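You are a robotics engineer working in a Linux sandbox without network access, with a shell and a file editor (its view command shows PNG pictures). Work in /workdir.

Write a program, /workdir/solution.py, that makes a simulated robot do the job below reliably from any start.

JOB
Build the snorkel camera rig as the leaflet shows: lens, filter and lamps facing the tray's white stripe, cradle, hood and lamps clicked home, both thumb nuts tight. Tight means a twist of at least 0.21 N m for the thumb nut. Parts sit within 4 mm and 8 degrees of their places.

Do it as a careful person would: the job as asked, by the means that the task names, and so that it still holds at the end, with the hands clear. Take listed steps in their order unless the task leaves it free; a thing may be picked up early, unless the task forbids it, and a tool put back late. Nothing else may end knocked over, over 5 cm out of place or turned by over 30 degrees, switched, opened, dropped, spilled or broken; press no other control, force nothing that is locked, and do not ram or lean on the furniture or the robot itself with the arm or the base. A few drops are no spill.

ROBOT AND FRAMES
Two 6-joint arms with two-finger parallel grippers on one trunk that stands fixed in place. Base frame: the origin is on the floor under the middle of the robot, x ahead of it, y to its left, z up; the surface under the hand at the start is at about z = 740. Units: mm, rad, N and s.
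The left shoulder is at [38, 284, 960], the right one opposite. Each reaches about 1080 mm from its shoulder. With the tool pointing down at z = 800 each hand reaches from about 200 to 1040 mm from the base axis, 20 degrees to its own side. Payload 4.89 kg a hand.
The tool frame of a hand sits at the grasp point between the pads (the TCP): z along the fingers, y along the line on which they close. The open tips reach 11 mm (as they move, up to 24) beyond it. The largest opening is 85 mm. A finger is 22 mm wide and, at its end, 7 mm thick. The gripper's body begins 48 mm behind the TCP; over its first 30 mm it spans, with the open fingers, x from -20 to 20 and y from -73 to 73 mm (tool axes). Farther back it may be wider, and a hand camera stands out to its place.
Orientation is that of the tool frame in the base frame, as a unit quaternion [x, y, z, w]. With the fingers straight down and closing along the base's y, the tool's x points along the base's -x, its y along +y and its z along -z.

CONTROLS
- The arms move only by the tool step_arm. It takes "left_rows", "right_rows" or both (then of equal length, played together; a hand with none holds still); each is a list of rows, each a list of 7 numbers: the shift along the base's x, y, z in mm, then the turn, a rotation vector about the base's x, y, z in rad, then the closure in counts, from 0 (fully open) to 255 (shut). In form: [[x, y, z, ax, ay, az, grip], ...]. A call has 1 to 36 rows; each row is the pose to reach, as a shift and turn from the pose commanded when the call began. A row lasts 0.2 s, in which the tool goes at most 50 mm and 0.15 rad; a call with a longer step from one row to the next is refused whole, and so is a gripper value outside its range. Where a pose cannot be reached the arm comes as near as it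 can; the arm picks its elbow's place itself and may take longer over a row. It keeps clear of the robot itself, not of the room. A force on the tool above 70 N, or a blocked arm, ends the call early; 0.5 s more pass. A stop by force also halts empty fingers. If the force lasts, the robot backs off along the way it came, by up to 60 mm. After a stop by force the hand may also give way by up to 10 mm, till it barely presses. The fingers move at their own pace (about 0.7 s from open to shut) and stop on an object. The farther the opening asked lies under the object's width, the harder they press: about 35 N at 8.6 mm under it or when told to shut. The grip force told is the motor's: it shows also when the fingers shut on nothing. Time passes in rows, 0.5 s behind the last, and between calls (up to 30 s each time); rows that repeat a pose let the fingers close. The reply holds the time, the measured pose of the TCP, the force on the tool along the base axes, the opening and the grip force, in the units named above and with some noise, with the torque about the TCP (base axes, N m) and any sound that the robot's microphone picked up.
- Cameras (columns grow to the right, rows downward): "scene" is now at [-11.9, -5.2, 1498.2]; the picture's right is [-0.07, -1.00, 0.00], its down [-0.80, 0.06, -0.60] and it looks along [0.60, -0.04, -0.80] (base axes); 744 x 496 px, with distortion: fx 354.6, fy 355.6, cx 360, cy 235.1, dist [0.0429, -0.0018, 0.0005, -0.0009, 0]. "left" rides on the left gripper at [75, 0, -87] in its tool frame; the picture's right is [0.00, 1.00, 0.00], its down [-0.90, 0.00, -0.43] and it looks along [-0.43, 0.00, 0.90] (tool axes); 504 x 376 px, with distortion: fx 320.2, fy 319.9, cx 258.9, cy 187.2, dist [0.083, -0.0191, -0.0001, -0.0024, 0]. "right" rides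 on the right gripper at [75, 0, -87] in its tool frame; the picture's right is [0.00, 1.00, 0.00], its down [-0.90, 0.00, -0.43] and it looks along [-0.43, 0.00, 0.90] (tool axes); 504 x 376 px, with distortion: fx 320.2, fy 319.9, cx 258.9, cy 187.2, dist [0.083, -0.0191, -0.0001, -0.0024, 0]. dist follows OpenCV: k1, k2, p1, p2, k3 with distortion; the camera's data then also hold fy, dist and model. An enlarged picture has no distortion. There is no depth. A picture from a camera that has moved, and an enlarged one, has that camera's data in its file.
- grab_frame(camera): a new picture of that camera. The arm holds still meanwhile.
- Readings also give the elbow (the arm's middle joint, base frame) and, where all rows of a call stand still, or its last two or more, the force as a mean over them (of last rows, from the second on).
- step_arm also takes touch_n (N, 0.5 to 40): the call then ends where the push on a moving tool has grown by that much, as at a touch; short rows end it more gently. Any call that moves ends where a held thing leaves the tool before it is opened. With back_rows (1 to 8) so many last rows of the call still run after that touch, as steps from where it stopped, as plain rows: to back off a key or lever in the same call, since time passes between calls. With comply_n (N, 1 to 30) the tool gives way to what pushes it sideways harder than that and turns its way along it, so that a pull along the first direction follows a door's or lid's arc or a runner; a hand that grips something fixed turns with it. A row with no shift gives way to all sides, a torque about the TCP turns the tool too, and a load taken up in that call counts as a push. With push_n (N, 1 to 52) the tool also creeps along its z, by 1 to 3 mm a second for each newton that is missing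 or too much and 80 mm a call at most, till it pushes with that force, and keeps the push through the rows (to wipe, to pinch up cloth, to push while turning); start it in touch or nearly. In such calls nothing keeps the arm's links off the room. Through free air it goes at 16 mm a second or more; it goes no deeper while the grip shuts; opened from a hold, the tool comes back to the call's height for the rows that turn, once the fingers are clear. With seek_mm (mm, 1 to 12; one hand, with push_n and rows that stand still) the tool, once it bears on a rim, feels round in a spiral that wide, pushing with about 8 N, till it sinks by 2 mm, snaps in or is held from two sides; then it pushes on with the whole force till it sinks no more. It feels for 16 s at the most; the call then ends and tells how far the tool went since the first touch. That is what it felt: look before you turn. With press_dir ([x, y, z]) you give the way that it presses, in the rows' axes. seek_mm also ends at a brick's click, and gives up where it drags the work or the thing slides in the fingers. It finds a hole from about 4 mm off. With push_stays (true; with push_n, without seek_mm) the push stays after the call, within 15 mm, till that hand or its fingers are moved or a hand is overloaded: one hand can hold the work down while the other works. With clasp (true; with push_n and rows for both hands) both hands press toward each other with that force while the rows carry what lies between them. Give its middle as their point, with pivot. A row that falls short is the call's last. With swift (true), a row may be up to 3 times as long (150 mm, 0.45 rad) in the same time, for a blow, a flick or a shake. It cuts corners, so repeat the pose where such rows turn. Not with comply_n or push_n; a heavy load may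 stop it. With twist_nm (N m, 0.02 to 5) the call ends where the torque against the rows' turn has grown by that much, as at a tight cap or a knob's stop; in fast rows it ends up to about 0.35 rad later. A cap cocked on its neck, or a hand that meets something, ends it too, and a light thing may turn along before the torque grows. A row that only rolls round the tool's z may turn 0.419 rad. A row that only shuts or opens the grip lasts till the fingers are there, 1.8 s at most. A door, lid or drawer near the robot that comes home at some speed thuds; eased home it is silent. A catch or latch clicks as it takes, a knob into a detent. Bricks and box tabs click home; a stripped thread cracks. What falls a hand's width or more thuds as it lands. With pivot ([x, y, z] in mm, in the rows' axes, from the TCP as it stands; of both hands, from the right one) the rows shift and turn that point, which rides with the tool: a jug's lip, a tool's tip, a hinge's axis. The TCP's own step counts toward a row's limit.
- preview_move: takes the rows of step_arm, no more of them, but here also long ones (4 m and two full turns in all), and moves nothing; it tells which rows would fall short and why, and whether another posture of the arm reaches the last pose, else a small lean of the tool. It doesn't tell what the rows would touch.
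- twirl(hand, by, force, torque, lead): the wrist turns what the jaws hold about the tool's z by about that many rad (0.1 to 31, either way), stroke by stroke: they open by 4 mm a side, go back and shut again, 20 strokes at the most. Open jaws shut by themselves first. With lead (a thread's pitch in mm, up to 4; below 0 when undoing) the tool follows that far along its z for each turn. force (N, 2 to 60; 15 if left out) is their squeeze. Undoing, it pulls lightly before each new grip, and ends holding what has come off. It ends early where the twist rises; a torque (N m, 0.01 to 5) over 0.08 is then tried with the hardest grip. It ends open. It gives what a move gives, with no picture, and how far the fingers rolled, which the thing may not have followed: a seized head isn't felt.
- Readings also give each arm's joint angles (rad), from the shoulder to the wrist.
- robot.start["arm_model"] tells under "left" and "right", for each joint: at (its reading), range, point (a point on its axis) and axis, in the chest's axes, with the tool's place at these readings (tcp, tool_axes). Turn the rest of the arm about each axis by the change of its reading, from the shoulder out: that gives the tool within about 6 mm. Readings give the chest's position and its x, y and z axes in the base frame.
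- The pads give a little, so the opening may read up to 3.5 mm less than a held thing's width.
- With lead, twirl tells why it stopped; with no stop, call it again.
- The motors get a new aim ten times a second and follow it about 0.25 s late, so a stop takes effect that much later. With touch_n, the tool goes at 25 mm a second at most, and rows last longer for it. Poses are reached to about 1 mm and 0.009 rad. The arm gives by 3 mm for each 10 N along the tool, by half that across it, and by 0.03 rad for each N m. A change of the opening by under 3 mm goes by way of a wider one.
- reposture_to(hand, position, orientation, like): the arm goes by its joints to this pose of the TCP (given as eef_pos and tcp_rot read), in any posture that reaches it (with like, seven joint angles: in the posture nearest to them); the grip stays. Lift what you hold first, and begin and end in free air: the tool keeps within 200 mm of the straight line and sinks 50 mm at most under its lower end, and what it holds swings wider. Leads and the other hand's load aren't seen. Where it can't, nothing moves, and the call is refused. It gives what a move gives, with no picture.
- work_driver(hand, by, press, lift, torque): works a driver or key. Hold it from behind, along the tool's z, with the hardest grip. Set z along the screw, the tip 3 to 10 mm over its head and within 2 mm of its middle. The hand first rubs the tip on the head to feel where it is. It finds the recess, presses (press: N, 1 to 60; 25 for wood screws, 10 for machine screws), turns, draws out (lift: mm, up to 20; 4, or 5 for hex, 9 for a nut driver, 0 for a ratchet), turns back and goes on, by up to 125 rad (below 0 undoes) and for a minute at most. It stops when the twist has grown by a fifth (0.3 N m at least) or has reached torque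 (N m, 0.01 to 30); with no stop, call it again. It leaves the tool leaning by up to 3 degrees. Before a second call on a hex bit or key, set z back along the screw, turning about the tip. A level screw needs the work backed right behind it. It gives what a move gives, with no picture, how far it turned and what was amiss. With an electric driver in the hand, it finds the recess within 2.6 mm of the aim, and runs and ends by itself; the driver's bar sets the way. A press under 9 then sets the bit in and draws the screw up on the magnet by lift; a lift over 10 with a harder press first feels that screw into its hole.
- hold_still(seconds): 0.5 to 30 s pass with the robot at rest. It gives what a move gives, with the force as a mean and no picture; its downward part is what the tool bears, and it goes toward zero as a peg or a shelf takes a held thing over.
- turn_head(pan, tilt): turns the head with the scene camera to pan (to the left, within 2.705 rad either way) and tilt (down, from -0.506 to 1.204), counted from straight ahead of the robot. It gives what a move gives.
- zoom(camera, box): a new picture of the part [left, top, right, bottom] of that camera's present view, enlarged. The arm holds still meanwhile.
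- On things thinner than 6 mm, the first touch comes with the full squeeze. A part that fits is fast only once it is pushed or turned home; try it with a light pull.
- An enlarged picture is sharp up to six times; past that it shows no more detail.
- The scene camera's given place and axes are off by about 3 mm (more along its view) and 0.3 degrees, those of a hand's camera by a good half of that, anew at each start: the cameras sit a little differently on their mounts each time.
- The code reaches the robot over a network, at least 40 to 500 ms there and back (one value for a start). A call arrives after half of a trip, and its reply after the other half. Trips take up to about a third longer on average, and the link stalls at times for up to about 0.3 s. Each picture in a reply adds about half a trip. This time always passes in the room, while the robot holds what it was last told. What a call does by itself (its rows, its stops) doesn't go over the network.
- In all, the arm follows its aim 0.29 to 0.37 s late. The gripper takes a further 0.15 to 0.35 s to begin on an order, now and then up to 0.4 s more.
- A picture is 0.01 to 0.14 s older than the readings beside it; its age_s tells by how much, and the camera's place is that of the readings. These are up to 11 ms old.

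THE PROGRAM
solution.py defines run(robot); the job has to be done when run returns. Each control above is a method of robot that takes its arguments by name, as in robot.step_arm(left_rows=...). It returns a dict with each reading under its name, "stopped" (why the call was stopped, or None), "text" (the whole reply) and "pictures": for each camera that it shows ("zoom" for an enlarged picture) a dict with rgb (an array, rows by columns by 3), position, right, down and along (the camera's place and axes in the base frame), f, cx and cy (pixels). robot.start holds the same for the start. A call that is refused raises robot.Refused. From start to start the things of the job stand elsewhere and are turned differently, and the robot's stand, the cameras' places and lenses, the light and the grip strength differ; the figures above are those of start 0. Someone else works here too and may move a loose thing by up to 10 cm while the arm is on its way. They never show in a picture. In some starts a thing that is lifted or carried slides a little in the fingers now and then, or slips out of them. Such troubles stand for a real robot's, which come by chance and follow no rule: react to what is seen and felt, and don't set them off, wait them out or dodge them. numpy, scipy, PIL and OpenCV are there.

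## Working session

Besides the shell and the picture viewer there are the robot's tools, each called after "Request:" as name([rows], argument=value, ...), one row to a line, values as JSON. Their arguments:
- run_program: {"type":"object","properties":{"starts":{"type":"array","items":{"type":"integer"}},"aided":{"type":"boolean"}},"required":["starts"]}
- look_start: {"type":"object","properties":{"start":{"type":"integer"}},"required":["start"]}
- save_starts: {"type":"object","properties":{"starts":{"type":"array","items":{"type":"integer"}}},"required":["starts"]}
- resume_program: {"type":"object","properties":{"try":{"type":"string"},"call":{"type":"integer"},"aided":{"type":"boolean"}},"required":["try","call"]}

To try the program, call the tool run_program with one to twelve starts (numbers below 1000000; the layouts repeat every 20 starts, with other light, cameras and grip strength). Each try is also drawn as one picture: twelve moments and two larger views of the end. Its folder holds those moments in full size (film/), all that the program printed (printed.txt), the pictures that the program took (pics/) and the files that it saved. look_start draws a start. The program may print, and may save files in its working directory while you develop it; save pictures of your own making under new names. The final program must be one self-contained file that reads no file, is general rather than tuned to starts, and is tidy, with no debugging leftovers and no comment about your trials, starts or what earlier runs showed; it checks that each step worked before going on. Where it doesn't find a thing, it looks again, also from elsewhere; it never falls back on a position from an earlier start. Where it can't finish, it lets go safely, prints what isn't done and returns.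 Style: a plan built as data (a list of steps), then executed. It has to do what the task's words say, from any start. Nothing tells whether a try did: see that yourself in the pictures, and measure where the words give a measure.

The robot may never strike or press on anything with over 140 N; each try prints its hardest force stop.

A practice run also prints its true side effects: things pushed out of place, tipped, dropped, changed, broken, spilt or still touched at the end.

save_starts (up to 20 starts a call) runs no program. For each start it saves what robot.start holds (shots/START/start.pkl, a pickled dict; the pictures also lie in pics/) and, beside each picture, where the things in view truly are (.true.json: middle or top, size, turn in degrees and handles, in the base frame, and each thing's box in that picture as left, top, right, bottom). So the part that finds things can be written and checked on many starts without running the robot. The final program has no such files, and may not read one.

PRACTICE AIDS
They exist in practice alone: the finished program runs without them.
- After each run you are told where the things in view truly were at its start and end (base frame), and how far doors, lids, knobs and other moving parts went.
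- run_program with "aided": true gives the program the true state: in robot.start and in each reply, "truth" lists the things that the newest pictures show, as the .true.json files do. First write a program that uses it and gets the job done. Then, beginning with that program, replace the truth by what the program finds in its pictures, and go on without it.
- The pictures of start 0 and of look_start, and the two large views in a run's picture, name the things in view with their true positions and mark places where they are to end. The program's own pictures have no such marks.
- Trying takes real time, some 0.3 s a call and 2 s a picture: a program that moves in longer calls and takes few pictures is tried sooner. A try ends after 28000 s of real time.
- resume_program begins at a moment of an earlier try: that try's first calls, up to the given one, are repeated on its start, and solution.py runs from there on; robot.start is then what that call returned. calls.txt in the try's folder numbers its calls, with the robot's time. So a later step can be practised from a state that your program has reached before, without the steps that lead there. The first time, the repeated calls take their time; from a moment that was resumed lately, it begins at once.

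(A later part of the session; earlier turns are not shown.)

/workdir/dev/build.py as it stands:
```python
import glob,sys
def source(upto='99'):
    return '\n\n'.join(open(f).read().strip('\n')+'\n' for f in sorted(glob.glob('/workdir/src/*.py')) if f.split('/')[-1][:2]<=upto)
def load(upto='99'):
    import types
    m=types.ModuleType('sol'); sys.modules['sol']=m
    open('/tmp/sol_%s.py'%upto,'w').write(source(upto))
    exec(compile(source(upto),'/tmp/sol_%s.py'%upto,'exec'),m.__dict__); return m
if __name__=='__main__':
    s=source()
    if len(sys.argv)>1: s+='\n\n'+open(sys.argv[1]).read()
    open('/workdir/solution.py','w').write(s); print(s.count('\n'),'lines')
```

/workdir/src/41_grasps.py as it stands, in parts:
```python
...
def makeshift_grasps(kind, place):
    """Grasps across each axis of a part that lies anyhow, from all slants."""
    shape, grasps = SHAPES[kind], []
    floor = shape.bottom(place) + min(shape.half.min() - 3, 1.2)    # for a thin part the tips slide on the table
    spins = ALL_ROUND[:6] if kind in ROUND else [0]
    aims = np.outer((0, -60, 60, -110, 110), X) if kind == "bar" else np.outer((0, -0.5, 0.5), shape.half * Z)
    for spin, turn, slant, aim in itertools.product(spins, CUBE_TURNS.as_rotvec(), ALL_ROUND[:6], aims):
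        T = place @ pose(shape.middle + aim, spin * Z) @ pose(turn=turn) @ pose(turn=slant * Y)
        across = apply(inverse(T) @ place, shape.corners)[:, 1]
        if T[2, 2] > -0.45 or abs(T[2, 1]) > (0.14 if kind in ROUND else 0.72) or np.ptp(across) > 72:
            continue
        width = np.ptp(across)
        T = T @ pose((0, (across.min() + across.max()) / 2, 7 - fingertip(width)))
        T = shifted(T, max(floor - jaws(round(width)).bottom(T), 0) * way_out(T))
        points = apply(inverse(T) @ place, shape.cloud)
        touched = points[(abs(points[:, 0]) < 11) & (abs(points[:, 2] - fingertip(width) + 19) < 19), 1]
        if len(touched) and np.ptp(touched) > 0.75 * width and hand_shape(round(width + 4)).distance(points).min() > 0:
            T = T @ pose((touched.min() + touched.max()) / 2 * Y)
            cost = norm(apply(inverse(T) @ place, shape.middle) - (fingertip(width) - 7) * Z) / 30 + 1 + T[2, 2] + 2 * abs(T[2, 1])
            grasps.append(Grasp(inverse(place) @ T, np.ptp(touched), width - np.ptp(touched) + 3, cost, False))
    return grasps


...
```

```bash
cd /workdir && export OMP_NUM_THREADS=1 OPENBLAS_NUM_THREADS=1 && sed -i 's/(0, -60, 60, -110, 110)/(0, -40, 40, -75, 75)/' src/41_grasps.py && timeout 550 python dev/s2.py "[12,13,7]" "['bar']" 2>&1 | tail -12; python dev/build.py dev/extra.py
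```

```text
Traceback (most recent call last):
  File "/workdir/dev/s2.py", line 11, in <module>
    part=W.loose(kind)[0]
         ~~~~~~~~~~~~~^^^
IndexError: list index out of range
2085 lines
```

```bash
cd /workdir && export OMP_NUM_THREADS=1 OPENBLAS_NUM_THREADS=1 && cat dev/s2.py; timeout 550 python dev/s2.py "[12,13,7]" bar 2>&1 | tail -12
```

```text
"""shove plans for a part beside the tray, with the rig built up to that step"""
import sys,time; sys.path.insert(0,'dev')
import s1,numpy as np
m=s1.m; rng=np.random.default_rng(1)
for i in eval(sys.argv[1]):
  for kind in sys.argv[2].split(','):
    B=s1.builder(i); W=B.world; tray=W.tray; tray.doubt=0
    for st in m.PLAN:
        if st.kind==kind: break
        for seat,p in zip(st.seats,W.loose(st.kind)): p.put(tray.place@m.pose(seat),tray); p.doubt=0
    part=W.loose(kind)[0]
    for k in range(50):
        T=tray.place@m.pose((rng.uniform(-40,40),rng.choice([-1,1])*(42+rng.uniform(0,4)+part.shape.half[1]),0))@m.pose(-part.shape.middle*m.Y)
        if W.clearance(part)(m.apply(T,part.shape.cloud)).min()>0.5: break
    else: continue
    part.put(T); W.caution=0; t0=time.time(); o=[]
    def mw(h): 
        f=sys._getframe(1).f_locals; o.append('%s %.1f d%d way %s tool up %s x.way %.1f'%(h.side,f['effort'],f['distance'],np.round(tray.place[:3,:3].T@f['way']),np.round(f['start'][2,:3],1),f['start'][:3,0]@f['way'])); raise s1.Stop
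    B.sight.make_way=mw
    n=len(B.reaches(part,T)),len(B.makeshift_picks(part,T))
    try: o.append(B.shove(part))
    except s1.Stop: pass
    print(i,kind,'picks',n,o,'%.0fs'%(time.time()-t0),flush=True)
12 bar picks (0, 0) ['left 4.5 d200 way [ 1. -0.  0.] tool up [-0.3  0.  -0.9] x.way -0.0'] 41s
13 bar picks (0, 0) [False] 6s
7 bar picks (0, 0) ['left 2.7 d180 way [ 1. -0.  0.] tool up [ 0.3  0.  -0.9] x.way 0.0'] 42s
```

Request:
run_program(starts=[2,12,13,14,101,103,105,106,107,109,116,119], aided=true)

```text
start 2: the program ran to its end; ended at 1597 s after 448 calls; force stops 0; side effects: none; picture: runs/029_start2/film.png
truly, at the start (base frame, mm): camera tray middle [590.0, 135.0, 822.0], turned -99.0 degrees; snorkel camera middle [824.0, 306.0, 761.0], turned -80.0 degrees; anti-fog insert middle [787.0, 421.0, 766.0], turned -70.0 degrees; dive filter middle [751.0, 408.0, 775.0], turned -70.0 degrees; bridge bar middle [709.0, 147.0, 745.0], turned 82.0 degrees; trim weight middle [569.0, -153.0, 746.0], turned -103.0 degrees; hand grip middle [476.0, 60.0, 776.0], turned 12.0 degrees; foam float middle [633.0, -297.0, 754.0], turned 142.0 degrees; trim weight middle [506.0, -76.0, 746.0], turned -75.0 degrees; hand grip middle [575.0, -59.0, 776.0], turned -76.0 degrees; foam float middle [734.0, -84.0, 754.0], turned 67.0 degrees; housing cradle middle [591.0, 415.0, 752.0], turned -130.0 degrees; housing hood middle [403.0, 363.0, 771.0], turned 32.0 degrees; thumb nut middle [528.0, -303.0, 747.0], turned 160.0 degrees; dive lamp middle [835.0, -260.0, 761.0], turned 74.0 degrees; thumb nut middle [391.0, -135.0, 747.0], turned 100.0 degrees
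truly, at the end (base frame, mm): camera tray middle [590.0, 135.0, 822.0], turned -99.0 degrees; snorkel camera middle [590.0, 141.0, 785.0], turned -99.0 degrees; anti-fog insert middle [584.0, 102.0, 784.0], turned -99.0 degrees; dive filter middle [565.0, 145.0, 799.0], turned -98.0 degrees; bridge bar middle [590.0, 135.0, 843.0], turned 81.0 degrees; trim weight middle [572.0, 19.0, 760.0], turned -128.0 degrees; hand grip middle [571.0, 19.0, 802.0], turned -9.0 degrees; foam float middle [571.0, 19.0, 862.0], turned -135.0 degrees; trim weight middle [608.0, 252.0, 760.0], turned -59.0 degrees; hand grip middle [608.0, 251.0, 802.0], turned -54.0 degrees; foam float middle [609.0, 252.0, 862.0], turned 108.0 degrees; housing cradle middle [590.0, 135.0, 766.0], turned -99.0 degrees; housing hood middle [586.0, 136.0, 795.0], turned -99.0 degrees; thumb nut middle [571.0, 18.0, 883.0], turned -177.0 degrees; dive lamp middle [835.0, -260.0, 761.0], turned 74.0 degrees; thumb nut middle [609.0, 252.0, 883.0], turned 175.0 degrees
nut: the nut is no longer in the left hand
nut: the nut has moved
stopped: a nut does not get tight. Not done: nut, lamp

start 12: the program ran to its end; ended at 1050 s after 476 calls; force stops 0; side effects: none; picture: runs/029_start12/film.png
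truly, at the start (base frame, mm): camera tray middle [505.0, -2.0, 822.0], turned 6.0 degrees; snorkel camera middle [695.0, -66.0, 761.0], turned 87.0 degrees; anti-fog insert middle [673.0, 132.0, 766.0], turned -90.0 degrees; dive filter middle [634.0, 132.0, 775.0], turned -90.0 degrees; bridge bar middle [753.0, 2.0, 745.0], turned 92.0 degrees; trim weight middle [464.0, -402.0, 746.0], turned -12.0 degrees; hand grip middle [476.0, -171.0, 776.0], turned 22.0 degrees; foam float middle [595.0, -185.0, 754.0], turned 4.0 degrees; trim weight middle [688.0, -148.0, 746.0], turned 23.0 degrees; hand grip middle [699.0, -567.0, 776.0], turned 122.0 degrees; foam float middle [730.0, -234.0, 754.0], turned 160.0 degrees; housing cradle middle [455.0, 141.0, 752.0], turned 67.0 degrees; housing hood middle [646.0, 325.0, 771.0], turned 118.0 degrees; thumb nut middle [387.0, -458.0, 747.0], turned 139.0 degrees; dive lamp middle [617.0, -400.0, 761.0], turned -174.0 degrees; thumb nut middle [696.0, -423.0, 747.0], turned 101.0 degrees
truly, at the end (base frame, mm): camera tray middle [505.0, -1.0, 822.0], turned 5.0 degrees; snorkel camera middle [500.0, -3.0, 785.0], turned 5.0 degrees; anti-fog insert middle [537.0, 1.0, 784.0], turned 5.0 degrees; dive filter middle [502.0, -28.0, 799.0], turned 5.0 degrees; bridge bar middle [505.0, -1.0, 843.0], turned 5.0 degrees; trim weight middle [624.0, 10.0, 760.0], turned -34.0 degrees; hand grip middle [388.0, -13.0, 802.0], turned -47.0 degrees; foam float middle [623.0, 9.0, 862.0], turned -5.0 degrees; trim weight middle [387.0, -13.0, 760.0], turned 132.0 degrees; hand grip middle [623.0, 9.0, 802.0], turned -171.0 degrees; foam float middle [388.0, -13.0, 862.0], turned 166.0 degrees; housing cradle middle [505.0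, -1.0, 766.0], turned 6.0 degrees; housing hood middle [506.0, -5.0, 795.0], turned 5.0 degrees; thumb nut middle [387.0, -458.0, 747.0], turned 139.0 degrees; dive lamp middle [617.0, -400.0, 761.0], turned -174.0 degrees; thumb nut middle [651.0, -155.0, 747.0], turned 99.0 degrees
cradle: the fingers met something on their way down to the cradle
cradle: the cradle is no longer in the right hand
cradle: the right hand did not get to its goal
insert: the stand is not where it was
nut: the nut is no longer in the right hand
nut: the nut is no longer in the right hand
nut: the nut has moved
nut: the right hand has no free way
nut: the right hand has no free way
nut: the right hand has no free way
stopped: found no way to mount the nut. Not done: nut, lamp

start 13: the program ran to its end; ended at 1341 s after 495 calls; force stops 0; side effects: none; picture: runs/029_start13/film.png
truly, at the start (base frame, mm): camera tray middle [669.0, 10.0, 822.0], turned -90.0 degrees; snorkel camera middle [449.0, 235.0, 761.0], turned 152.0 degrees; anti-fog insert middle [818.0, 282.0, 766.0], turned -101.0 degrees; dive filter middle [781.0, 289.0, 775.0], turned -101.0 degrees; bridge bar middle [819.0, 41.0, 745.0], turned 92.0 degrees; trim weight middle [440.0, -154.0, 746.0], turned 19.0 degrees; hand grip middle [649.0, -202.0, 776.0], turned 154.0 degrees; foam float middle [731.0, -204.0, 754.0], turned 142.0 degrees; trim weight middle [826.0, -237.0, 746.0], turned -35.0 degrees; hand grip middle [702.0, -393.0, 776.0], turned -141.0 degrees; foam float middle [529.0, -30.0, 754.0], turned -177.0 degrees; housing cradle middle [809.0, 407.0, 752.0], turned 170.0 degrees; housing hood middle [606.0, 242.0, 771.0], turned -151.0 degrees; thumb nut middle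 [816.0, -151.0, 747.0], turned 46.0 degrees; dive lamp middle [965.0, -327.0, 761.0], turned 68.0 degrees; thumb nut middle [529.0, -247.0, 747.0], turned 67.0 degrees
truly, at the end (base frame, mm): camera tray middle [668.0, 10.0, 822.0], turned -90.0 degrees; snorkel camera middle [668.0, 16.0, 785.0], turned -90.0 degrees; anti-fog insert middle [669.0, -22.0, 784.0], turned -90.0 degrees; dive filter middle [643.0, 17.0, 799.0], turned -90.0 degrees; bridge bar middle [669.0, 11.0, 843.0], turned 90.0 degrees; trim weight middle [668.0, 128.0, 760.0], turned 78.0 degrees; hand grip middle [668.0, -108.0, 802.0], turned 170.0 degrees; foam float middle [669.0, -107.0, 862.0], turned 127.0 degrees; trim weight middle [669.0, -107.0, 760.0], turned -35.0 degrees; hand grip middle [668.0, 128.0, 802.0], turned -95.0 degrees; foam float middle [668.0, 128.0, 862.0], turned 123.0 degrees; housing cradle middle [668.0, 10.0, 766.0], turned -90.0 degrees; housing hood middle [665.0, 10.0, 795.0], turned -90.0 degrees; thumb nut middle [668.0, -108.0, 883.0], turned 19.0 degrees; dive lamp middle [666.0, -108.0, 917.0], turned -90.0 degrees; thumb nut middle [668.0, 128.0, 883.0], turned 68.0 degrees
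lamp: the lamp has moved
lamp: the lamp is no longer in the right hand

start 14: the program ran to its end; ended at 1200 s after 437 calls; force stops 0; side effects: none; picture: runs/029_start14/film.png
truly, at the start (base frame, mm): camera tray middle [619.0, 60.0, 822.0], turned -90.0 degrees; snorkel camera middle [671.0, 280.0, 761.0], turned -87.0 degrees; anti-fog insert middle [698.0, 405.0, 766.0], turned -114.0 degrees; dive filter middle [663.0, 421.0, 775.0], turned -114.0 degrees; bridge bar middle [718.0, 69.0, 745.0], turned -98.0 degrees; trim weight middle [826.0, -198.0, 746.0], turned -48.0 degrees; hand grip middle [641.0, -435.0, 776.0], turned 151.0 degrees; foam float middle [457.0, -107.0, 754.0], turned 78.0 degrees; trim weight middle [356.0, -131.0, 746.0], turned 179.0 degrees; hand grip middle [711.0, -126.0, 776.0], turned -1.0 degrees; foam float middle [697.0, -284.0, 754.0], turned 91.0 degrees; housing cradle middle [497.0, 263.0, 752.0], turned 3.0 degrees; housing hood middle [358.0, 298.0, 771.0], turned 115.0 degrees; thumb nut middle [702.0, -199.0, 747.0], turned -52.0 degrees; dive lamp middle [777.0, -331.0, 761.0], turned -87.0 degrees; thumb nut middle [834.0, -293.0, 747.0], turned -100.0 degrees
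truly, at the end (base frame, mm): camera tray middle [620.0, 60.0, 822.0], turned -90.0 degrees; snorkel camera middle [620.0, 66.0, 785.0], turned -91.0 degrees; anti-fog insert middle [619.0, 28.0, 784.0], turned -91.0 degrees; dive filter middle [594.0, 67.0, 799.0], turned -91.0 degrees; bridge bar middle [620.0, 59.0, 843.0], turned -90.0 degrees; trim weight middle [619.0, -58.0, 760.0], turned -115.0 degrees; hand grip middle [621.0, 178.0, 802.0], turned -141.0 degrees; foam float middle [620.0, 177.0, 862.0], turned 33.0 degrees; trim weight middle [621.0, 178.0, 760.0], turned -104.0 degrees; hand grip middle [619.0, -59.0, 802.0], turned -32.0 degrees; foam float middle [619.0, -59.0, 862.0], turned -179.0 degrees; housing cradle middle [620.0, 60.0, 766.0], turned -90.0 degrees; housing hood middle [616.0, 60.0, 795.0], turned -90.0 degrees; thumb nut middle [620.0, 178.0, 883.0], turned -57.0 degrees; dive lamp middle [617.0, -58.0, 917.0], turned -90.0 degrees; thumb nut middle [619.0, -58.0, 883.0], turned -132.0 degrees

start 101: the program ran to its end; ended at 1196 s after 453 calls; force stops 0; side effects: none; picture: runs/029_start101/film.png
truly, at the start (base frame, mm): camera tray middle [698.0, 128.0, 822.0], turned 80.0 degrees; snorkel camera middle [839.0, 426.0, 761.0], turned -147.0 degrees; anti-fog insert middle [739.0, 445.0, 766.0], turned -101.0 degrees; dive filter middle [701.0, 452.0, 775.0], turned -101.0 degrees; bridge bar middle [811.0, 53.0, 745.0], turned -94.0 degrees; trim weight middle [575.0, 120.0, 746.0], turned 105.0 degrees; hand grip middle [677.0, -182.0, 776.0], turned -162.0 degrees; foam float middle [478.0, 92.0, 754.0], turned -55.0 degrees; trim weight middle [739.0, -232.0, 746.0], turned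 -22.0 degrees; hand grip middle [877.0, -233.0, 776.0], turned -36.0 degrees; foam float middle [594.0, -407.0, 754.0], turned 49.0 degrees; housing cradle middle [462.0, 232.0, 752.0], turned -143.0 degrees; housing hood middle [599.0, 461.0, 771.0], turned 87.0 degrees; thumb nut middle [631.0, -237.0, 747.0], turned 177.0 degrees; dive lamp middle [794.0, -359.0, 761.0], turned 113.0 degrees; thumb nut middle [709.0, -99.0, 747.0], turned -121.0 degrees
truly, at the end (base frame, mm): camera tray middle [697.0, 128.0, 822.0], turned 80.0 degrees; snorkel camera middle [695.0, 123.0, 785.0], turned 81.0 degrees; anti-fog insert middle [703.0, 160.0, 784.0], turned 80.0 degrees; dive filter middle [722.0, 117.0, 799.0], turned 79.0 degrees; bridge bar middle [696.0, 128.0, 843.0], turned 80.0 degrees; trim weight middle [716.0, 245.0, 760.0], turned 169.0 degrees; hand grip middle [717.0, 244.0, 802.0], turned -142.0 degrees; foam float middle [717.0, 245.0, 862.0], turned 54.0 degrees; trim weight middle [677.0, 12.0, 760.0], turned -76.0 degrees; hand grip middle [676.0, 12.0, 802.0], turned -1.0 degrees; foam float middle [676.0, 12.0, 862.0], turned 145.0 degrees; housing cradle middle [697.0, 128.0, 766.0], turned 81.0 degrees; housing hood middle [701.0, 128.0, 795.0], turned 80.0 degrees; thumb nut middle [677.0, 12.0, 883.0], turned 175.0 degrees; dive lamp middle [679.0, 12.0, 917.0], turned 81.0 degrees; thumb nut middle [717.0, 245.0, 883.0], turned -145.0 degrees
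nut: the nut has moved

start 103: the program ran to its end; ended at 1187 s after 422 calls; force stops 0; side effects: none; picture: runs/029_start103/film.png
truly, at the start (base frame, mm): camera tray middle [651.0, -140.0, 822.0], turned 10.0 degrees; snorkel camera middle [705.0, 13.0, 761.0], turned -88.0 degrees; anti-fog insert middle [738.0, 220.0, 766.0], turned -67.0 degrees; dive filter middle [703.0, 205.0, 775.0], turned -67.0 degrees; bridge bar middle [430.0, 24.0, 745.0], turned -96.0 degrees; trim weight middle [653.0, -341.0, 746.0], turned -87.0 degrees; hand grip middle [587.0, -317.0, 776.0], turned -112.0 degrees; foam float middle [811.0, -364.0, 754.0], turned 137.0 degrees; trim weight middle [727.0, -410.0, 746.0], turned 172.0 degrees; hand grip middle [837.0, -440.0, 776.0], turned 103.0 degrees; foam float middle [777.0, 8.0, 754.0], turned 170.0 degrees; housing cradle middle [531.0, -10.0, 752.0], turned -154.0 degrees; housing hood middle [453.0, 347.0, 771.0], turned 169.0 degrees; thumb nut middle [685.0, -261.0, 747.0], turned 34.0 degrees; dive lamp middle [594.0, -414.0, 761.0], turned 97.0 degrees; thumb nut middle [417.0, -341.0, 747.0], turned 5.0 degrees
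truly, at the end (base frame, mm): camera tray middle [651.0, -140.0, 822.0], turned 10.0 degrees; snorkel camera middle [645.0, -141.0, 785.0], turned 11.0 degrees; anti-fog insert middle [682.0, -133.0, 784.0], turned 11.0 degrees; dive filter middle [649.0, -167.0, 799.0], turned 10.0 degrees; bridge bar middle [651.0, -140.0, 843.0], turned -169.0 degrees; trim weight middle [535.0, -162.0, 760.0], turned 57.0 degrees; hand grip middle [534.0, -162.0, 802.0], turned -117.0 degrees; foam float middle [767.0, -118.0, 862.0], turned 147.0 degrees; trim weight middle [767.0, -118.0, 760.0], turned -147.0 degrees; hand grip middle [767.0, -119.0, 802.0], turned 157.0 degrees; foam float middle [535.0, -162.0, 862.0], turned -178.0 degrees; housing cradle middle [651.0, -140.0, 766.0], turned 10.0 degrees; housing hood middle [651.0, -143.0, 795.0], turned 10.0 degrees; thumb nut middle [767.0, -118.0, 883.0], turned 25.0 degrees; dive lamp middle [767.0, -120.0, 917.0], turned 10.0 degrees; thumb nut middle [535.0, -161.0, 883.0], turned 8.0 degrees

start 105: the program ran to its end; ended at 1234 s after 467 calls; force stops 0; side effects: none; picture: runs/029_start105/film.png
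truly, at the start (base frame, mm): camera tray middle [589.0, -29.0, 822.0], turned 165.0 degrees; snorkel camera middle [836.0, 156.0, 761.0], turned 130.0 degrees; anti-fog insert middle [742.0, 268.0, 766.0], turned -120.0 degrees; dive filter middle [709.0, 287.0, 775.0], turned -120.0 degrees; bridge bar middle [800.0, -98.0, 745.0], turned 93.0 degrees; trim weight middle [705.0, -546.0, 746.0], turned 7.0 degrees; hand grip middle [773.0, -498.0, 776.0], turned -30.0 degrees; foam float middle [892.0, -270.0, 754.0], turned -169.0 degrees; trim weight middle [910.0, -402.0, 746.0], turned 129.0 degrees; hand grip middle [657.0, -158.0, 776.0], turned -7.0 degrees; foam float middle [790.0, -313.0, 754.0], turned 119.0 degrees; housing cradle middle [552.0, 142.0, 752.0], turned 134.0 degrees; housing hood middle [597.0, 389.0, 771.0], turned -42.0 degrees; thumb nut middle [727.0, -211.0, 747.0], turned 70.0 degrees; dive lamp middle [571.0, -236.0, 761.0], turned 120.0 degrees; thumb nut middle [660.0, -289.0, 747.0], turned 93.0 degrees
truly, at the end (base frame, mm): camera tray middle [588.0, -28.0, 822.0], turned 165.0 degrees; snorkel camera middle [595.0, -31.0, 785.0], turned 165.0 degrees; anti-fog insert middle [558.0, -21.0, 784.0], turned 165.0 degrees; dive filter middle [601.0, -4.0, 799.0], turned 164.0 degrees; bridge bar middle [589.0, -29.0, 843.0], turned -15.0 degrees; trim weight middle [703.0, -59.0, 760.0], turned 90.0 degrees; hand grip middle [475.0, 3.0, 802.0], turned 62.0 degrees; foam float middle [474.0, 2.0, 862.0], turned 22.0 degrees; trim weight middle [475.0, 2.0, 760.0], turned -157.0 degrees; hand grip middle [702.0, -60.0, 802.0], turned -5.0 degrees; foam float middle [702.0, -60.0, 862.0], turned 96.0 degrees; housing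 cradle middle [588.0, -28.0, 766.0], turned 165.0 degrees; housing hood middle [589.0, -25.0, 795.0], turned 165.0 degrees; thumb nut middle [474.0, 3.0, 883.0], turned 74.0 degrees; dive lamp middle [703.0, -58.0, 917.0], turned 165.0 degrees; thumb nut middle [702.0, -60.0, 883.0], turned 85.0 degrees
float: the float is no longer in the right hand

start 106: the program ran to its end; ended at 1209 s after 461 calls; force stops 0; side effects: none; picture: runs/029_start106/film.png
truly, at the start (base frame, mm): camera tray middle [669.0, 10.0, 822.0], turned -90.0 degrees; snorkel camera middle [477.0, 14.0, 761.0], turned -169.0 degrees; anti-fog insert middle [753.0, 374.0, 766.0], turned -91.0 degrees; dive filter middle [714.0, 375.0, 775.0], turned -91.0 degrees; bridge bar middle [842.0, 91.0, 745.0], turned -91.0 degrees; trim weight middle [575.0, -75.0, 746.0], turned -116.0 degrees; hand grip middle [773.0, -27.0, 776.0], turned -81.0 degrees; foam float middle [446.0, -69.0, 754.0], turned 68.0 degrees; trim weight middle [736.0, -385.0, 746.0], turned 38.0 degrees; hand grip middle [732.0, -176.0, 776.0], turned -164.0 degrees; foam float middle [903.0, -306.0, 754.0], turned 22.0 degrees; housing cradle middle [451.0, 217.0, 752.0], turned -30.0 degrees; housing hood middle [926.0, 298.0, 771.0], turned -142.0 degrees; thumb nut middle [734.0, -242.0, 747.0], turned 147.0 degrees; dive lamp middle [942.0, -424.0, 761.0], turned -6.0 degrees; thumb nut middle [615.0, -312.0, 747.0], turned 38.0 degrees
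truly, at the end (base frame, mm): camera tray middle [668.0, 10.0, 822.0], turned -90.0 degrees; snorkel camera middle [668.0, 16.0, 785.0], turned -90.0 degrees; anti-fog insert middle [669.0, -22.0, 784.0], turned -90.0 degrees; dive filter middle [642.0, 17.0, 799.0], turned -89.0 degrees; bridge bar middle [669.0, 10.0, 843.0], turned -90.0 degrees; trim weight middle [668.0, 128.0, 760.0], turned 168.0 degrees; hand grip middle [669.0, 128.0, 802.0], turned -124.0 degrees; foam float middle [669.0, 129.0, 862.0], turned 21.0 degrees; trim weight middle [668.0, -108.0, 760.0], turned 51.0 degrees; hand grip middle [669.0, -108.0, 802.0], turned 165.0 degrees; foam float middle [669.0, -108.0, 862.0], turned 70.0 degrees; housing cradle middle [668.0, 10.0, 766.0], turned -90.0 degrees; housing hood middle [665.0, 10.0, 795.0], turned -90.0 degrees; thumb nut middle [669.0, -108.0, 883.0], turned 133.0 degrees; dive lamp middle [667.0, -108.0, 917.0], turned -90.0 degrees; thumb nut middle [668.0, 128.0, 883.0], turned 37.0 degrees
weight: the weight has moved
weight: the weight is no longer in the left hand

start 107: the program ran to its end; ended at 1212 s after 428 calls; force stops 0; side effects: none; picture: runs/029_start107/film.png
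truly, at the start (base frame, mm): camera tray middle [548.0, -54.0, 822.0], turned 9.0 degrees; snorkel camera middle [407.0, 172.0, 761.0], turned -158.0 degrees; anti-fog insert middle [709.0, 316.0, 766.0], turned -83.0 degrees; dive filter middle [671.0, 311.0, 775.0], turned -83.0 degrees; bridge bar middle [806.0, 30.0, 745.0], turned -99.0 degrees; trim weight middle [436.0, -195.0, 746.0], turned -158.0 degrees; hand grip middle [513.0, -239.0, 776.0], turned -16.0 degrees; foam float middle [597.0, -200.0, 754.0], turned -169.0 degrees; trim weight middle [749.0, -256.0, 746.0], turned -62.0 degrees; hand grip middle [874.0, -306.0, 776.0], turned -61.0 degrees; foam float middle [697.0, -375.0, 754.0], turned -101.0 degrees; housing cradle middle [597.0, 82.0, 752.0], turned -62.0 degrees; housing hood middle [560.0, 298.0, 771.0], turned -15.0 degrees; thumb nut middle [660.0, -202.0, 747.0], turned 170.0 degrees; dive lamp middle [777.0, -457.0, 761.0], turned 80.0 degrees; thumb nut middle [685.0, -257.0, 747.0], turned 141.0 degrees
truly, at the end (base frame, mm): camera tray middle [547.0, -54.0, 822.0], turned 9.0 degrees; snorkel camera middle [541.0, -54.0, 785.0], turned 9.0 degrees; anti-fog insert middle [579.0, -49.0, 784.0], turned 9.0 degrees; dive filter middle [545.0, -81.0, 799.0], turned 9.0 degrees; bridge bar middle [547.0, -54.0, 843.0], turned -171.0 degrees; trim weight middle [431.0, -73.0, 760.0], turned 136.0 degrees; hand grip middle [431.0, -73.0, 802.0], turned -66.0 degrees; foam float middle [430.0, -73.0, 862.0], turned -175.0 degrees; trim weight middle [663.0, -35.0, 760.0], turned 8.0 degrees; hand grip middle [664.0, -34.0, 802.0], turned -19.0 degrees; foam float middle [664.0, -35.0, 862.0], turned -77.0 degrees; housing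 cradle middle [547.0, -54.0, 766.0], turned 9.0 degrees; housing hood middle [548.0, -57.0, 795.0], turned 9.0 degrees; thumb nut middle [431.0, -73.0, 883.0], turned 148.0 degrees; dive lamp middle [664.0, -37.0, 917.0], turned 9.0 degrees; thumb nut middle [664.0, -35.0, 883.0], turned -174.0 degrees

start 109: the program ran to its end; ended at 1377 s after 476 calls; force stops 0; side effects: none; picture: runs/029_start109/film.png
truly, at the start (base frame, mm): camera tray middle [487.0, 13.0, 822.0], turned 68.0 degrees; snorkel camera middle [685.0, 259.0, 761.0], turned 112.0 degrees; anti-fog insert middle [772.0, 377.0, 766.0], turned -74.0 degrees; dive filter middle [735.0, 367.0, 775.0], turned -74.0 degrees; bridge bar middle [732.0, -15.0, 745.0], turned -89.0 degrees; trim weight middle [664.0, -54.0, 746.0], turned 107.0 degrees; hand grip middle [776.0, -207.0, 776.0], turned -162.0 degrees; foam float middle [646.0, 42.0, 754.0], turned -102.0 degrees; trim weight middle [541.0, -336.0, 746.0], turned 59.0 degrees; hand grip middle [726.0, -292.0, 776.0], turned -59.0 degrees; foam float middle [511.0, -208.0, 754.0], turned -14.0 degrees; housing cradle middle [644.0, 142.0, 752.0], turned 8.0 degrees; housing hood middle [428.0, 322.0, 771.0], turned 97.0 degrees; thumb nut middle [850.0, -352.0, 747.0], turned -72.0 degrees; dive lamp middle [640.0, -138.0, 761.0], turned 20.0 degrees; thumb nut middle [662.0, -454.0, 747.0], turned -75.0 degrees
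truly, at the end (base frame, mm): camera tray middle [486.0, 14.0, 822.0], turned 68.0 degrees; snorkel camera middle [483.0, 8.0, 785.0], turned 68.0 degrees; anti-fog insert middle [499.0, 44.0, 784.0], turned 68.0 degrees; dive filter middle [508.0, -2.0, 799.0], turned 67.0 degrees; bridge bar middle [486.0, 14.0, 843.0], turned -112.0 degrees; trim weight middle [530.0, 123.0, 760.0], turned 129.0 degrees; hand grip middle [530.0, 123.0, 802.0], turned -95.0 degrees; foam float middle [531.0, 123.0, 862.0], turned -64.0 degrees; trim weight middle [442.0, -95.0, 760.0], turned -173.0 degrees; hand grip middle [442.0, -95.0, 802.0], turned 56.0 degrees; foam float middle [442.0, -96.0, 862.0], turned 39.0 degrees; housing cradle middle [486.0, 14.0, 766.0], turned 68.0 degrees; housing hood middle [490.0, 12.0, 795.0], turned 68.0 degrees; thumb nut middle [531.0, 123.0, 883.0], turned -177.0 degrees; dive lamp middle [532.0, 122.0, 917.0], turned 68.0 degrees; thumb nut middle [442.0, -95.0, 883.0], turned -55.0 degrees
hood: the hood has moved
nut: the nut is no longer in the right hand

start 116: the program ran to its end; ended at 1181 s after 430 calls; force stops 0; side effects: none; picture: runs/029_start116/film.png
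truly, at the start (base frame, mm): camera tray middle [669.0, -90.0, 822.0], turned -90.0 degrees; snorkel camera middle [757.0, 153.0, 761.0], turned 169.0 degrees; anti-fog insert middle [783.0, 231.0, 766.0], turned -91.0 degrees; dive filter middle [744.0, 232.0, 775.0], turned -91.0 degrees; bridge bar middle [743.0, -80.0, 745.0], turned -91.0 degrees; trim weight middle [564.0, -67.0, 746.0], turned 142.0 degrees; hand grip middle [778.0, -378.0, 776.0], turned -58.0 degrees; foam float middle [437.0, -356.0, 754.0], turned 117.0 degrees; trim weight middle [818.0, -475.0, 746.0], turned 32.0 degrees; hand grip middle [704.0, -324.0, 776.0], turned 132.0 degrees; foam float middle [660.0, -436.0, 754.0], turned 73.0 degrees; housing cradle middle [616.0, 159.0, 752.0], turned -65.0 degrees; housing hood middle [506.0, 273.0, 771.0], turned 5.0 degrees; thumb nut middle [515.0, -376.0, 747.0], turned -61.0 degrees; dive lamp middle [717.0, -563.0, 761.0], turned 144.0 degrees; thumb nut middle [540.0, -269.0, 747.0], turned 47.0 degrees
truly, at the end (base frame, mm): camera tray middle [669.0, -89.0, 822.0], turned -90.0 degrees; snorkel camera middle [668.0, -83.0, 785.0], turned -90.0 degrees; anti-fog insert middle [669.0, -123.0, 784.0], turned -90.0 degrees; dive filter middle [642.0, -83.0, 799.0], turned -89.0 degrees; bridge bar middle [670.0, -90.0, 843.0], turned -90.0 degrees; trim weight middle [669.0, 29.0, 760.0], turned 79.0 degrees; hand grip middle [670.0, -207.0, 802.0], turned -43.0 degrees; foam float middle [668.0, 29.0, 862.0], turned -137.0 degrees; trim weight middle [669.0, -207.0, 760.0], turned -44.0 degrees; hand grip middle [668.0, 29.0, 802.0], turned 162.0 degrees; foam float middle [669.0, -207.0, 862.0], turned 176.0 degrees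; housing cradle middle [669.0, -89.0, 766.0], turned -90.0 degrees; housing hood middle [665.0, -89.0, 795.0], turned -90.0 degrees; thumb nut middle [669.0, 29.0, 883.0], turned -44.0 degrees; dive lamp middle [667.0, -207.0, 916.0], turned -90.0 degrees; thumb nut middle [669.0, -207.0, 883.0], turned 26.0 degrees

start 119: the program ran to its end; ended at 1197 s after 453 calls; force stops 0; side effects: none; picture: runs/029_start119/film.png
truly, at the start (base frame, mm): camera tray middle [669.0, 60.0, 822.0], turned -90.0 degrees; snorkel camera middle [820.0, 422.0, 761.0], turned -89.0 degrees; anti-fog insert middle [738.0, 329.0, 766.0], turned -119.0 degrees; dive filter middle [705.0, 348.0, 775.0], turned -119.0 degrees; bridge bar middle [811.0, 78.0, 745.0], turned -72.0 degrees; trim weight middle [470.0, -151.0, 746.0], turned 77.0 degrees; hand grip middle [482.0, 44.0, 776.0], turned -121.0 degrees; foam float middle [556.0, 64.0, 754.0], turned 116.0 degrees; trim weight middle [760.0, -416.0, 746.0], turned 38.0 degrees; hand grip middle [493.0, -276.0, 776.0], turned -107.0 degrees; foam float middle [836.0, -302.0, 754.0], turned 61.0 degrees; housing cradle middle [546.0, 183.0, 752.0], turned -58.0 degrees; housing hood middle [544.0, 420.0, 771.0], turned -48.0 degrees; thumb nut middle [732.0, -305.0, 747.0], turned -137.0 degrees; dive lamp middle [766.0, -139.0, 761.0], turned -165.0 degrees; thumb nut middle [541.0, -214.0, 747.0], turned -130.0 degrees
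truly, at the end (base frame, mm): camera tray middle [669.0, 60.0, 822.0], turned -90.0 degrees; snorkel camera middle [668.0, 66.0, 785.0], turned -90.0 degrees; anti-fog insert middle [669.0, 29.0, 784.0], turned -90.0 degrees; dive filter middle [642.0, 66.0, 799.0], turned -90.0 degrees; bridge bar middle [669.0, 60.0, 843.0], turned -90.0 degrees; trim weight middle [669.0, 178.0, 760.0], turned 148.0 degrees; hand grip middle [669.0, -58.0, 802.0], turned -165.0 degrees; foam float middle [670.0, 178.0, 862.0], turned 42.0 degrees; trim weight middle [669.0, -58.0, 760.0], turned 68.0 degrees; hand grip middle [670.0, 179.0, 802.0], turned -68.0 degrees; foam float middle [669.0, -58.0, 862.0], turned 151.0 degrees; housing cradle middle [669.0, 60.0, 766.0], turned -90.0 degrees; housing hood middle [665.0, 60.0, 795.0], turned -90.0 degrees; thumb nut middle [669.0, -58.0, 883.0], turned -146.0 degrees; dive lamp middle [667.0, -58.0, 917.0], turned -90.0 degrees; thumb nut middle [669.0, 178.0, 883.0], turned -122.0 degrees
cradle: the cradle has moved
```

```bash
cd /workdir; cat dev/lg.sh; dev/lg.sh 029_start2 "###" 8 0 200 | head -60
```

```text
#!/bin/bash
# lg.sh RUN pattern before after
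grep -B$3 -A$4 -- "$2" /workdir/runs/$1/log.txt | sed -E 's/ \[[0-9]+MB[^]]*\]//; s/ bias .*//; s/\.0([],])/\1/g; s/-0([],])/0\1/g; s/, /,/g; s/ +$//' | cut -c1-${5:-150}
  44 115s l n1 [591.1,135.5,789.7] F [-1,0,-1] w 47.7
  45 116s l n4 [591.4,135.6,850.8] F [0,1,1] w 47.7
> is_seated left cradle
> measure_tray left
  46 120s l n13 [531.3,143.9,1000] F [0,0,0] w 47.7
  47 look measure_tray
     settle ['tray'] d [0.09,0.26,0] [0,0,0] share 0.73 s 3.0
     settle ['cradle'] d [0.15,-0.81,1.53] [0,0,0.002] share 0.62 s 1
### done: cradle
--
  66 153s l n1 [589.5,141.5,803.4] F [0,0,0] w 67.0
  67 155s l n3 [589.5,141.3,842.8] F [-1,0,0] w 67.0
> is_seated left camera
> measure_tray left
  68 157s l n5 [532.4,145,1004.3] F [0,0,1] w 67.0
  69 look measure_tray
     settle ['tray'] d [0.38,0.14,0] [0,0,0] share 0.70 s 3.0
     settle ['camera'] d [0.63,-0.69,-0.79] [0,0,0.002] share 0.74 s 1
### done: camera
--
  100 214s l n1 [584.3,99.3,815.8] F [-1,1,0] w 39.8
  101 215s l n3 [584.6,98.8,856.8] F [0,0,1] w 39.8
> is_seated left insert
> measure_tray left
  102 219s l n13 [532.1,143.8,1000.5] F [0,0,0] w 39.8
  103 look measure_tray
     settle ['tray'] d [-0.34,-0.11,0] [0,0,0] share 0.74 s 3.0
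     settle ['insert'] d [1.43,-0.77,-0.33] [0,0,-0.009] share 0.70 s 1
### done: insert
--
  127 272s r n3 [591.1,141.9,855.7] F [0,1,1] w 55.5
> is_seated right hood
> measure_tray right
  128 277s r n18 [620.9,133.4,931.5] F [1,1,0] w 55.5
  129 281s r n17 [647,125.3,1003.6] F [0,0,0] w 55.5
  130 look measure_tray
     settle ['tray'] d [-0.39,0.89,0] [0,0,-0.001] share 0.75 s 3.0
     settle ['hood'] d [0.03,-0.94,-0.91] [0,0,-0.005] share 0.56 s 1
### done: hood
--
  153 325s l n1 [565.1,145.1,841.3] F [-1,0,0] w 10.7
  154 326s l n3 [564.8,144.8,872.6] F [0,0,0] w 10.7
> is_seated left filter
> measure_tray left
  155 330s l n13 [534,144,1001.6] F [0,-1,1] w 10.7
  156 look measure_tray
     settle ['tray'] d [0.71,-0.53,0] [0,0,0.002] share 0.71 s 3.0
     settle ['filter'] d [0.52,0.01,0.63] [0,0,0.017] share 0.56 s 1
### done: filter
--
  203 435s l n5 [603.3,250.7,860.7] F [0,0,0] w 50.2
> is_seated left weight
> measure_tray left
  204 437s l n3 [604.3,249.6,938.9] F [0,0,0] w 50.2
  205 439s l n7 [530.9,146.2,1004.9] F [0,0,0] w 50.2
  206 look measure_tray
     settle ['tray'] d [0.24,0.19,0] [0,0,0] share 0.72 s 3.0
     settle ['weight'] d [-0.09,0.51,-0.71] [0,0,0] share 0.77 s 1
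### done: weight
--
```

```bash
cd /workdir && for s in 12 13 105 106 109; do echo "== $s"; grep -B4 "no longer in" runs/029_start$s/log.txt | grep -v settle | sed -E 's/\.0([],)])/\1/g' | cut -c1-210; done
```

```text
== 12
  58 150s r n1 [549.1, 171.8, 774.9] F [1, 0, -1] w 56.7    
  59 153s r n1 [549.1, 171.8, 774.9] F [-0, 0, -0] w 40.1    
> seat right cradle [332MB cpu 47]
  60 155s r n5 [549.5, 174.5, 864.8] F [1, 0, -1] w 0.0 cradle@[62.07, 171.26, 89.9]   
### cradle: the cradle is no longer in the right hand
--
  388 828s r n1 [696.6, -422, 766.1] F [-0, -0, 1] w 28.9    
> seat right nut [344MB cpu 144]
  389 830s r n5 [695.8, -423.4, 855.7] F [0, -0, -1] w 28.9 nut@[148.6, -438.63, 89.6]   
  390 834s r n12 [626.5, -6, 953.7] F [-0, -1, 0] w 0.1 nut@[119.86, -16.82, 187.6]  stopped in row 12 (right hand): the held thing left the tool; the commanded pose is now the measured one {'heard': 'thud'}
### nut: the nut is no longer in the right hand
--
  411 888s r n1 [654.1, -163.7, 764.5] F [0, -1, -1] w 46.3    
  412 890s r n1 [654.1, -163.7, 764.6] F [0, 0, 0] w 29.9    
> seat right nut [366MB cpu 168]
  413 892s r n5 [653.6, -163.2, 852.2] F [0, -0, 1] w 0.0 nut@[131.91, -175.85, 87.6]  stopped in row 5 (right hand): the held thing left the tool; the commanded pose is now the measured one 
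### nut: the nut is no longer in the right hand
== 13
  429 1195s r n1 [963.9, -328.1, 783.8] F [1, -0, 0] w 62.5    
  430 1196s r n1 [964.1, -328.6, 784.3] F [-0, -0, 0] w 45.9    
> set_down right [366MB cpu 158]
  431 1199s r n5 [963.9, -328.2, 874.5] F [0, -0, -1] w 0.0 lamp@[335.93, 293.89, 90.21]  stopped in row 5 (right hand): the held thing left the tool; the commanded pose is now the measured one 
### lamp: the lamp is no longer in the right hand
== 105
  297 566s r n1 [892.2, -269.3, 769.4] F [0, -0, -0] w 49.8    
> seat right float [336MB cpu 96]
  298 568s r n5 [892.2, -269.8, 859.5] F [0, -0, -1] w 49.8 float@[-356.02, 151.76, 90.1]   
  299 571s r n13 [622.5, -95, 923.2] F [1, -1, 1] w 0.0 float@[-49.54, 54.23, 153.8]  stopped in row 10 (right hand): the held thing left the tool; the commanded pose is now the measured one {'heard': 'thud'}
### float: the float is no longer in the right hand
== 106
  189 368s l n1 [553.7, -165.8, 766.5] F [-1, 1, 1] w 40.0    
> seat left weight [350MB cpu 82]
  190 370s l n5 [552.6, -165.8, 856] F [-0, 0, -1] w 40.0 weight@[182.05, -114.64, 89.5]   
  191 372s l n3 [553, -166, 939.1] F [0, -0, 0] w 0.0 weight@[182.33, -114.39, 172.61]  stopped in row 3 (left hand): the held thing left the tool; the commanded pose is now the measured one 
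### weight: the weight is no longer in the left hand
== 109
  376 1006s r n1 [849.7, -351.9, 764.9] F [-0, -0, -0] w 28.2    
> seat right nut [339MB cpu 127]
  377 1008s r n5 [849, -352.5, 855.8] F [-1, 1, 1] w 28.2 nut@[-203.66, -474.5, 90.9]   
  378 1012s r n14 [529.7, 126, 957.1] F [-1, 0, 0] w 0.2 nut@[120.07, 0.81, 192.2]  stopped in row 14 (right hand): the held thing left the tool; the commanded pose is now the measured one {'heard': 'thud'}
### nut: the nut is no longer in the right hand
```

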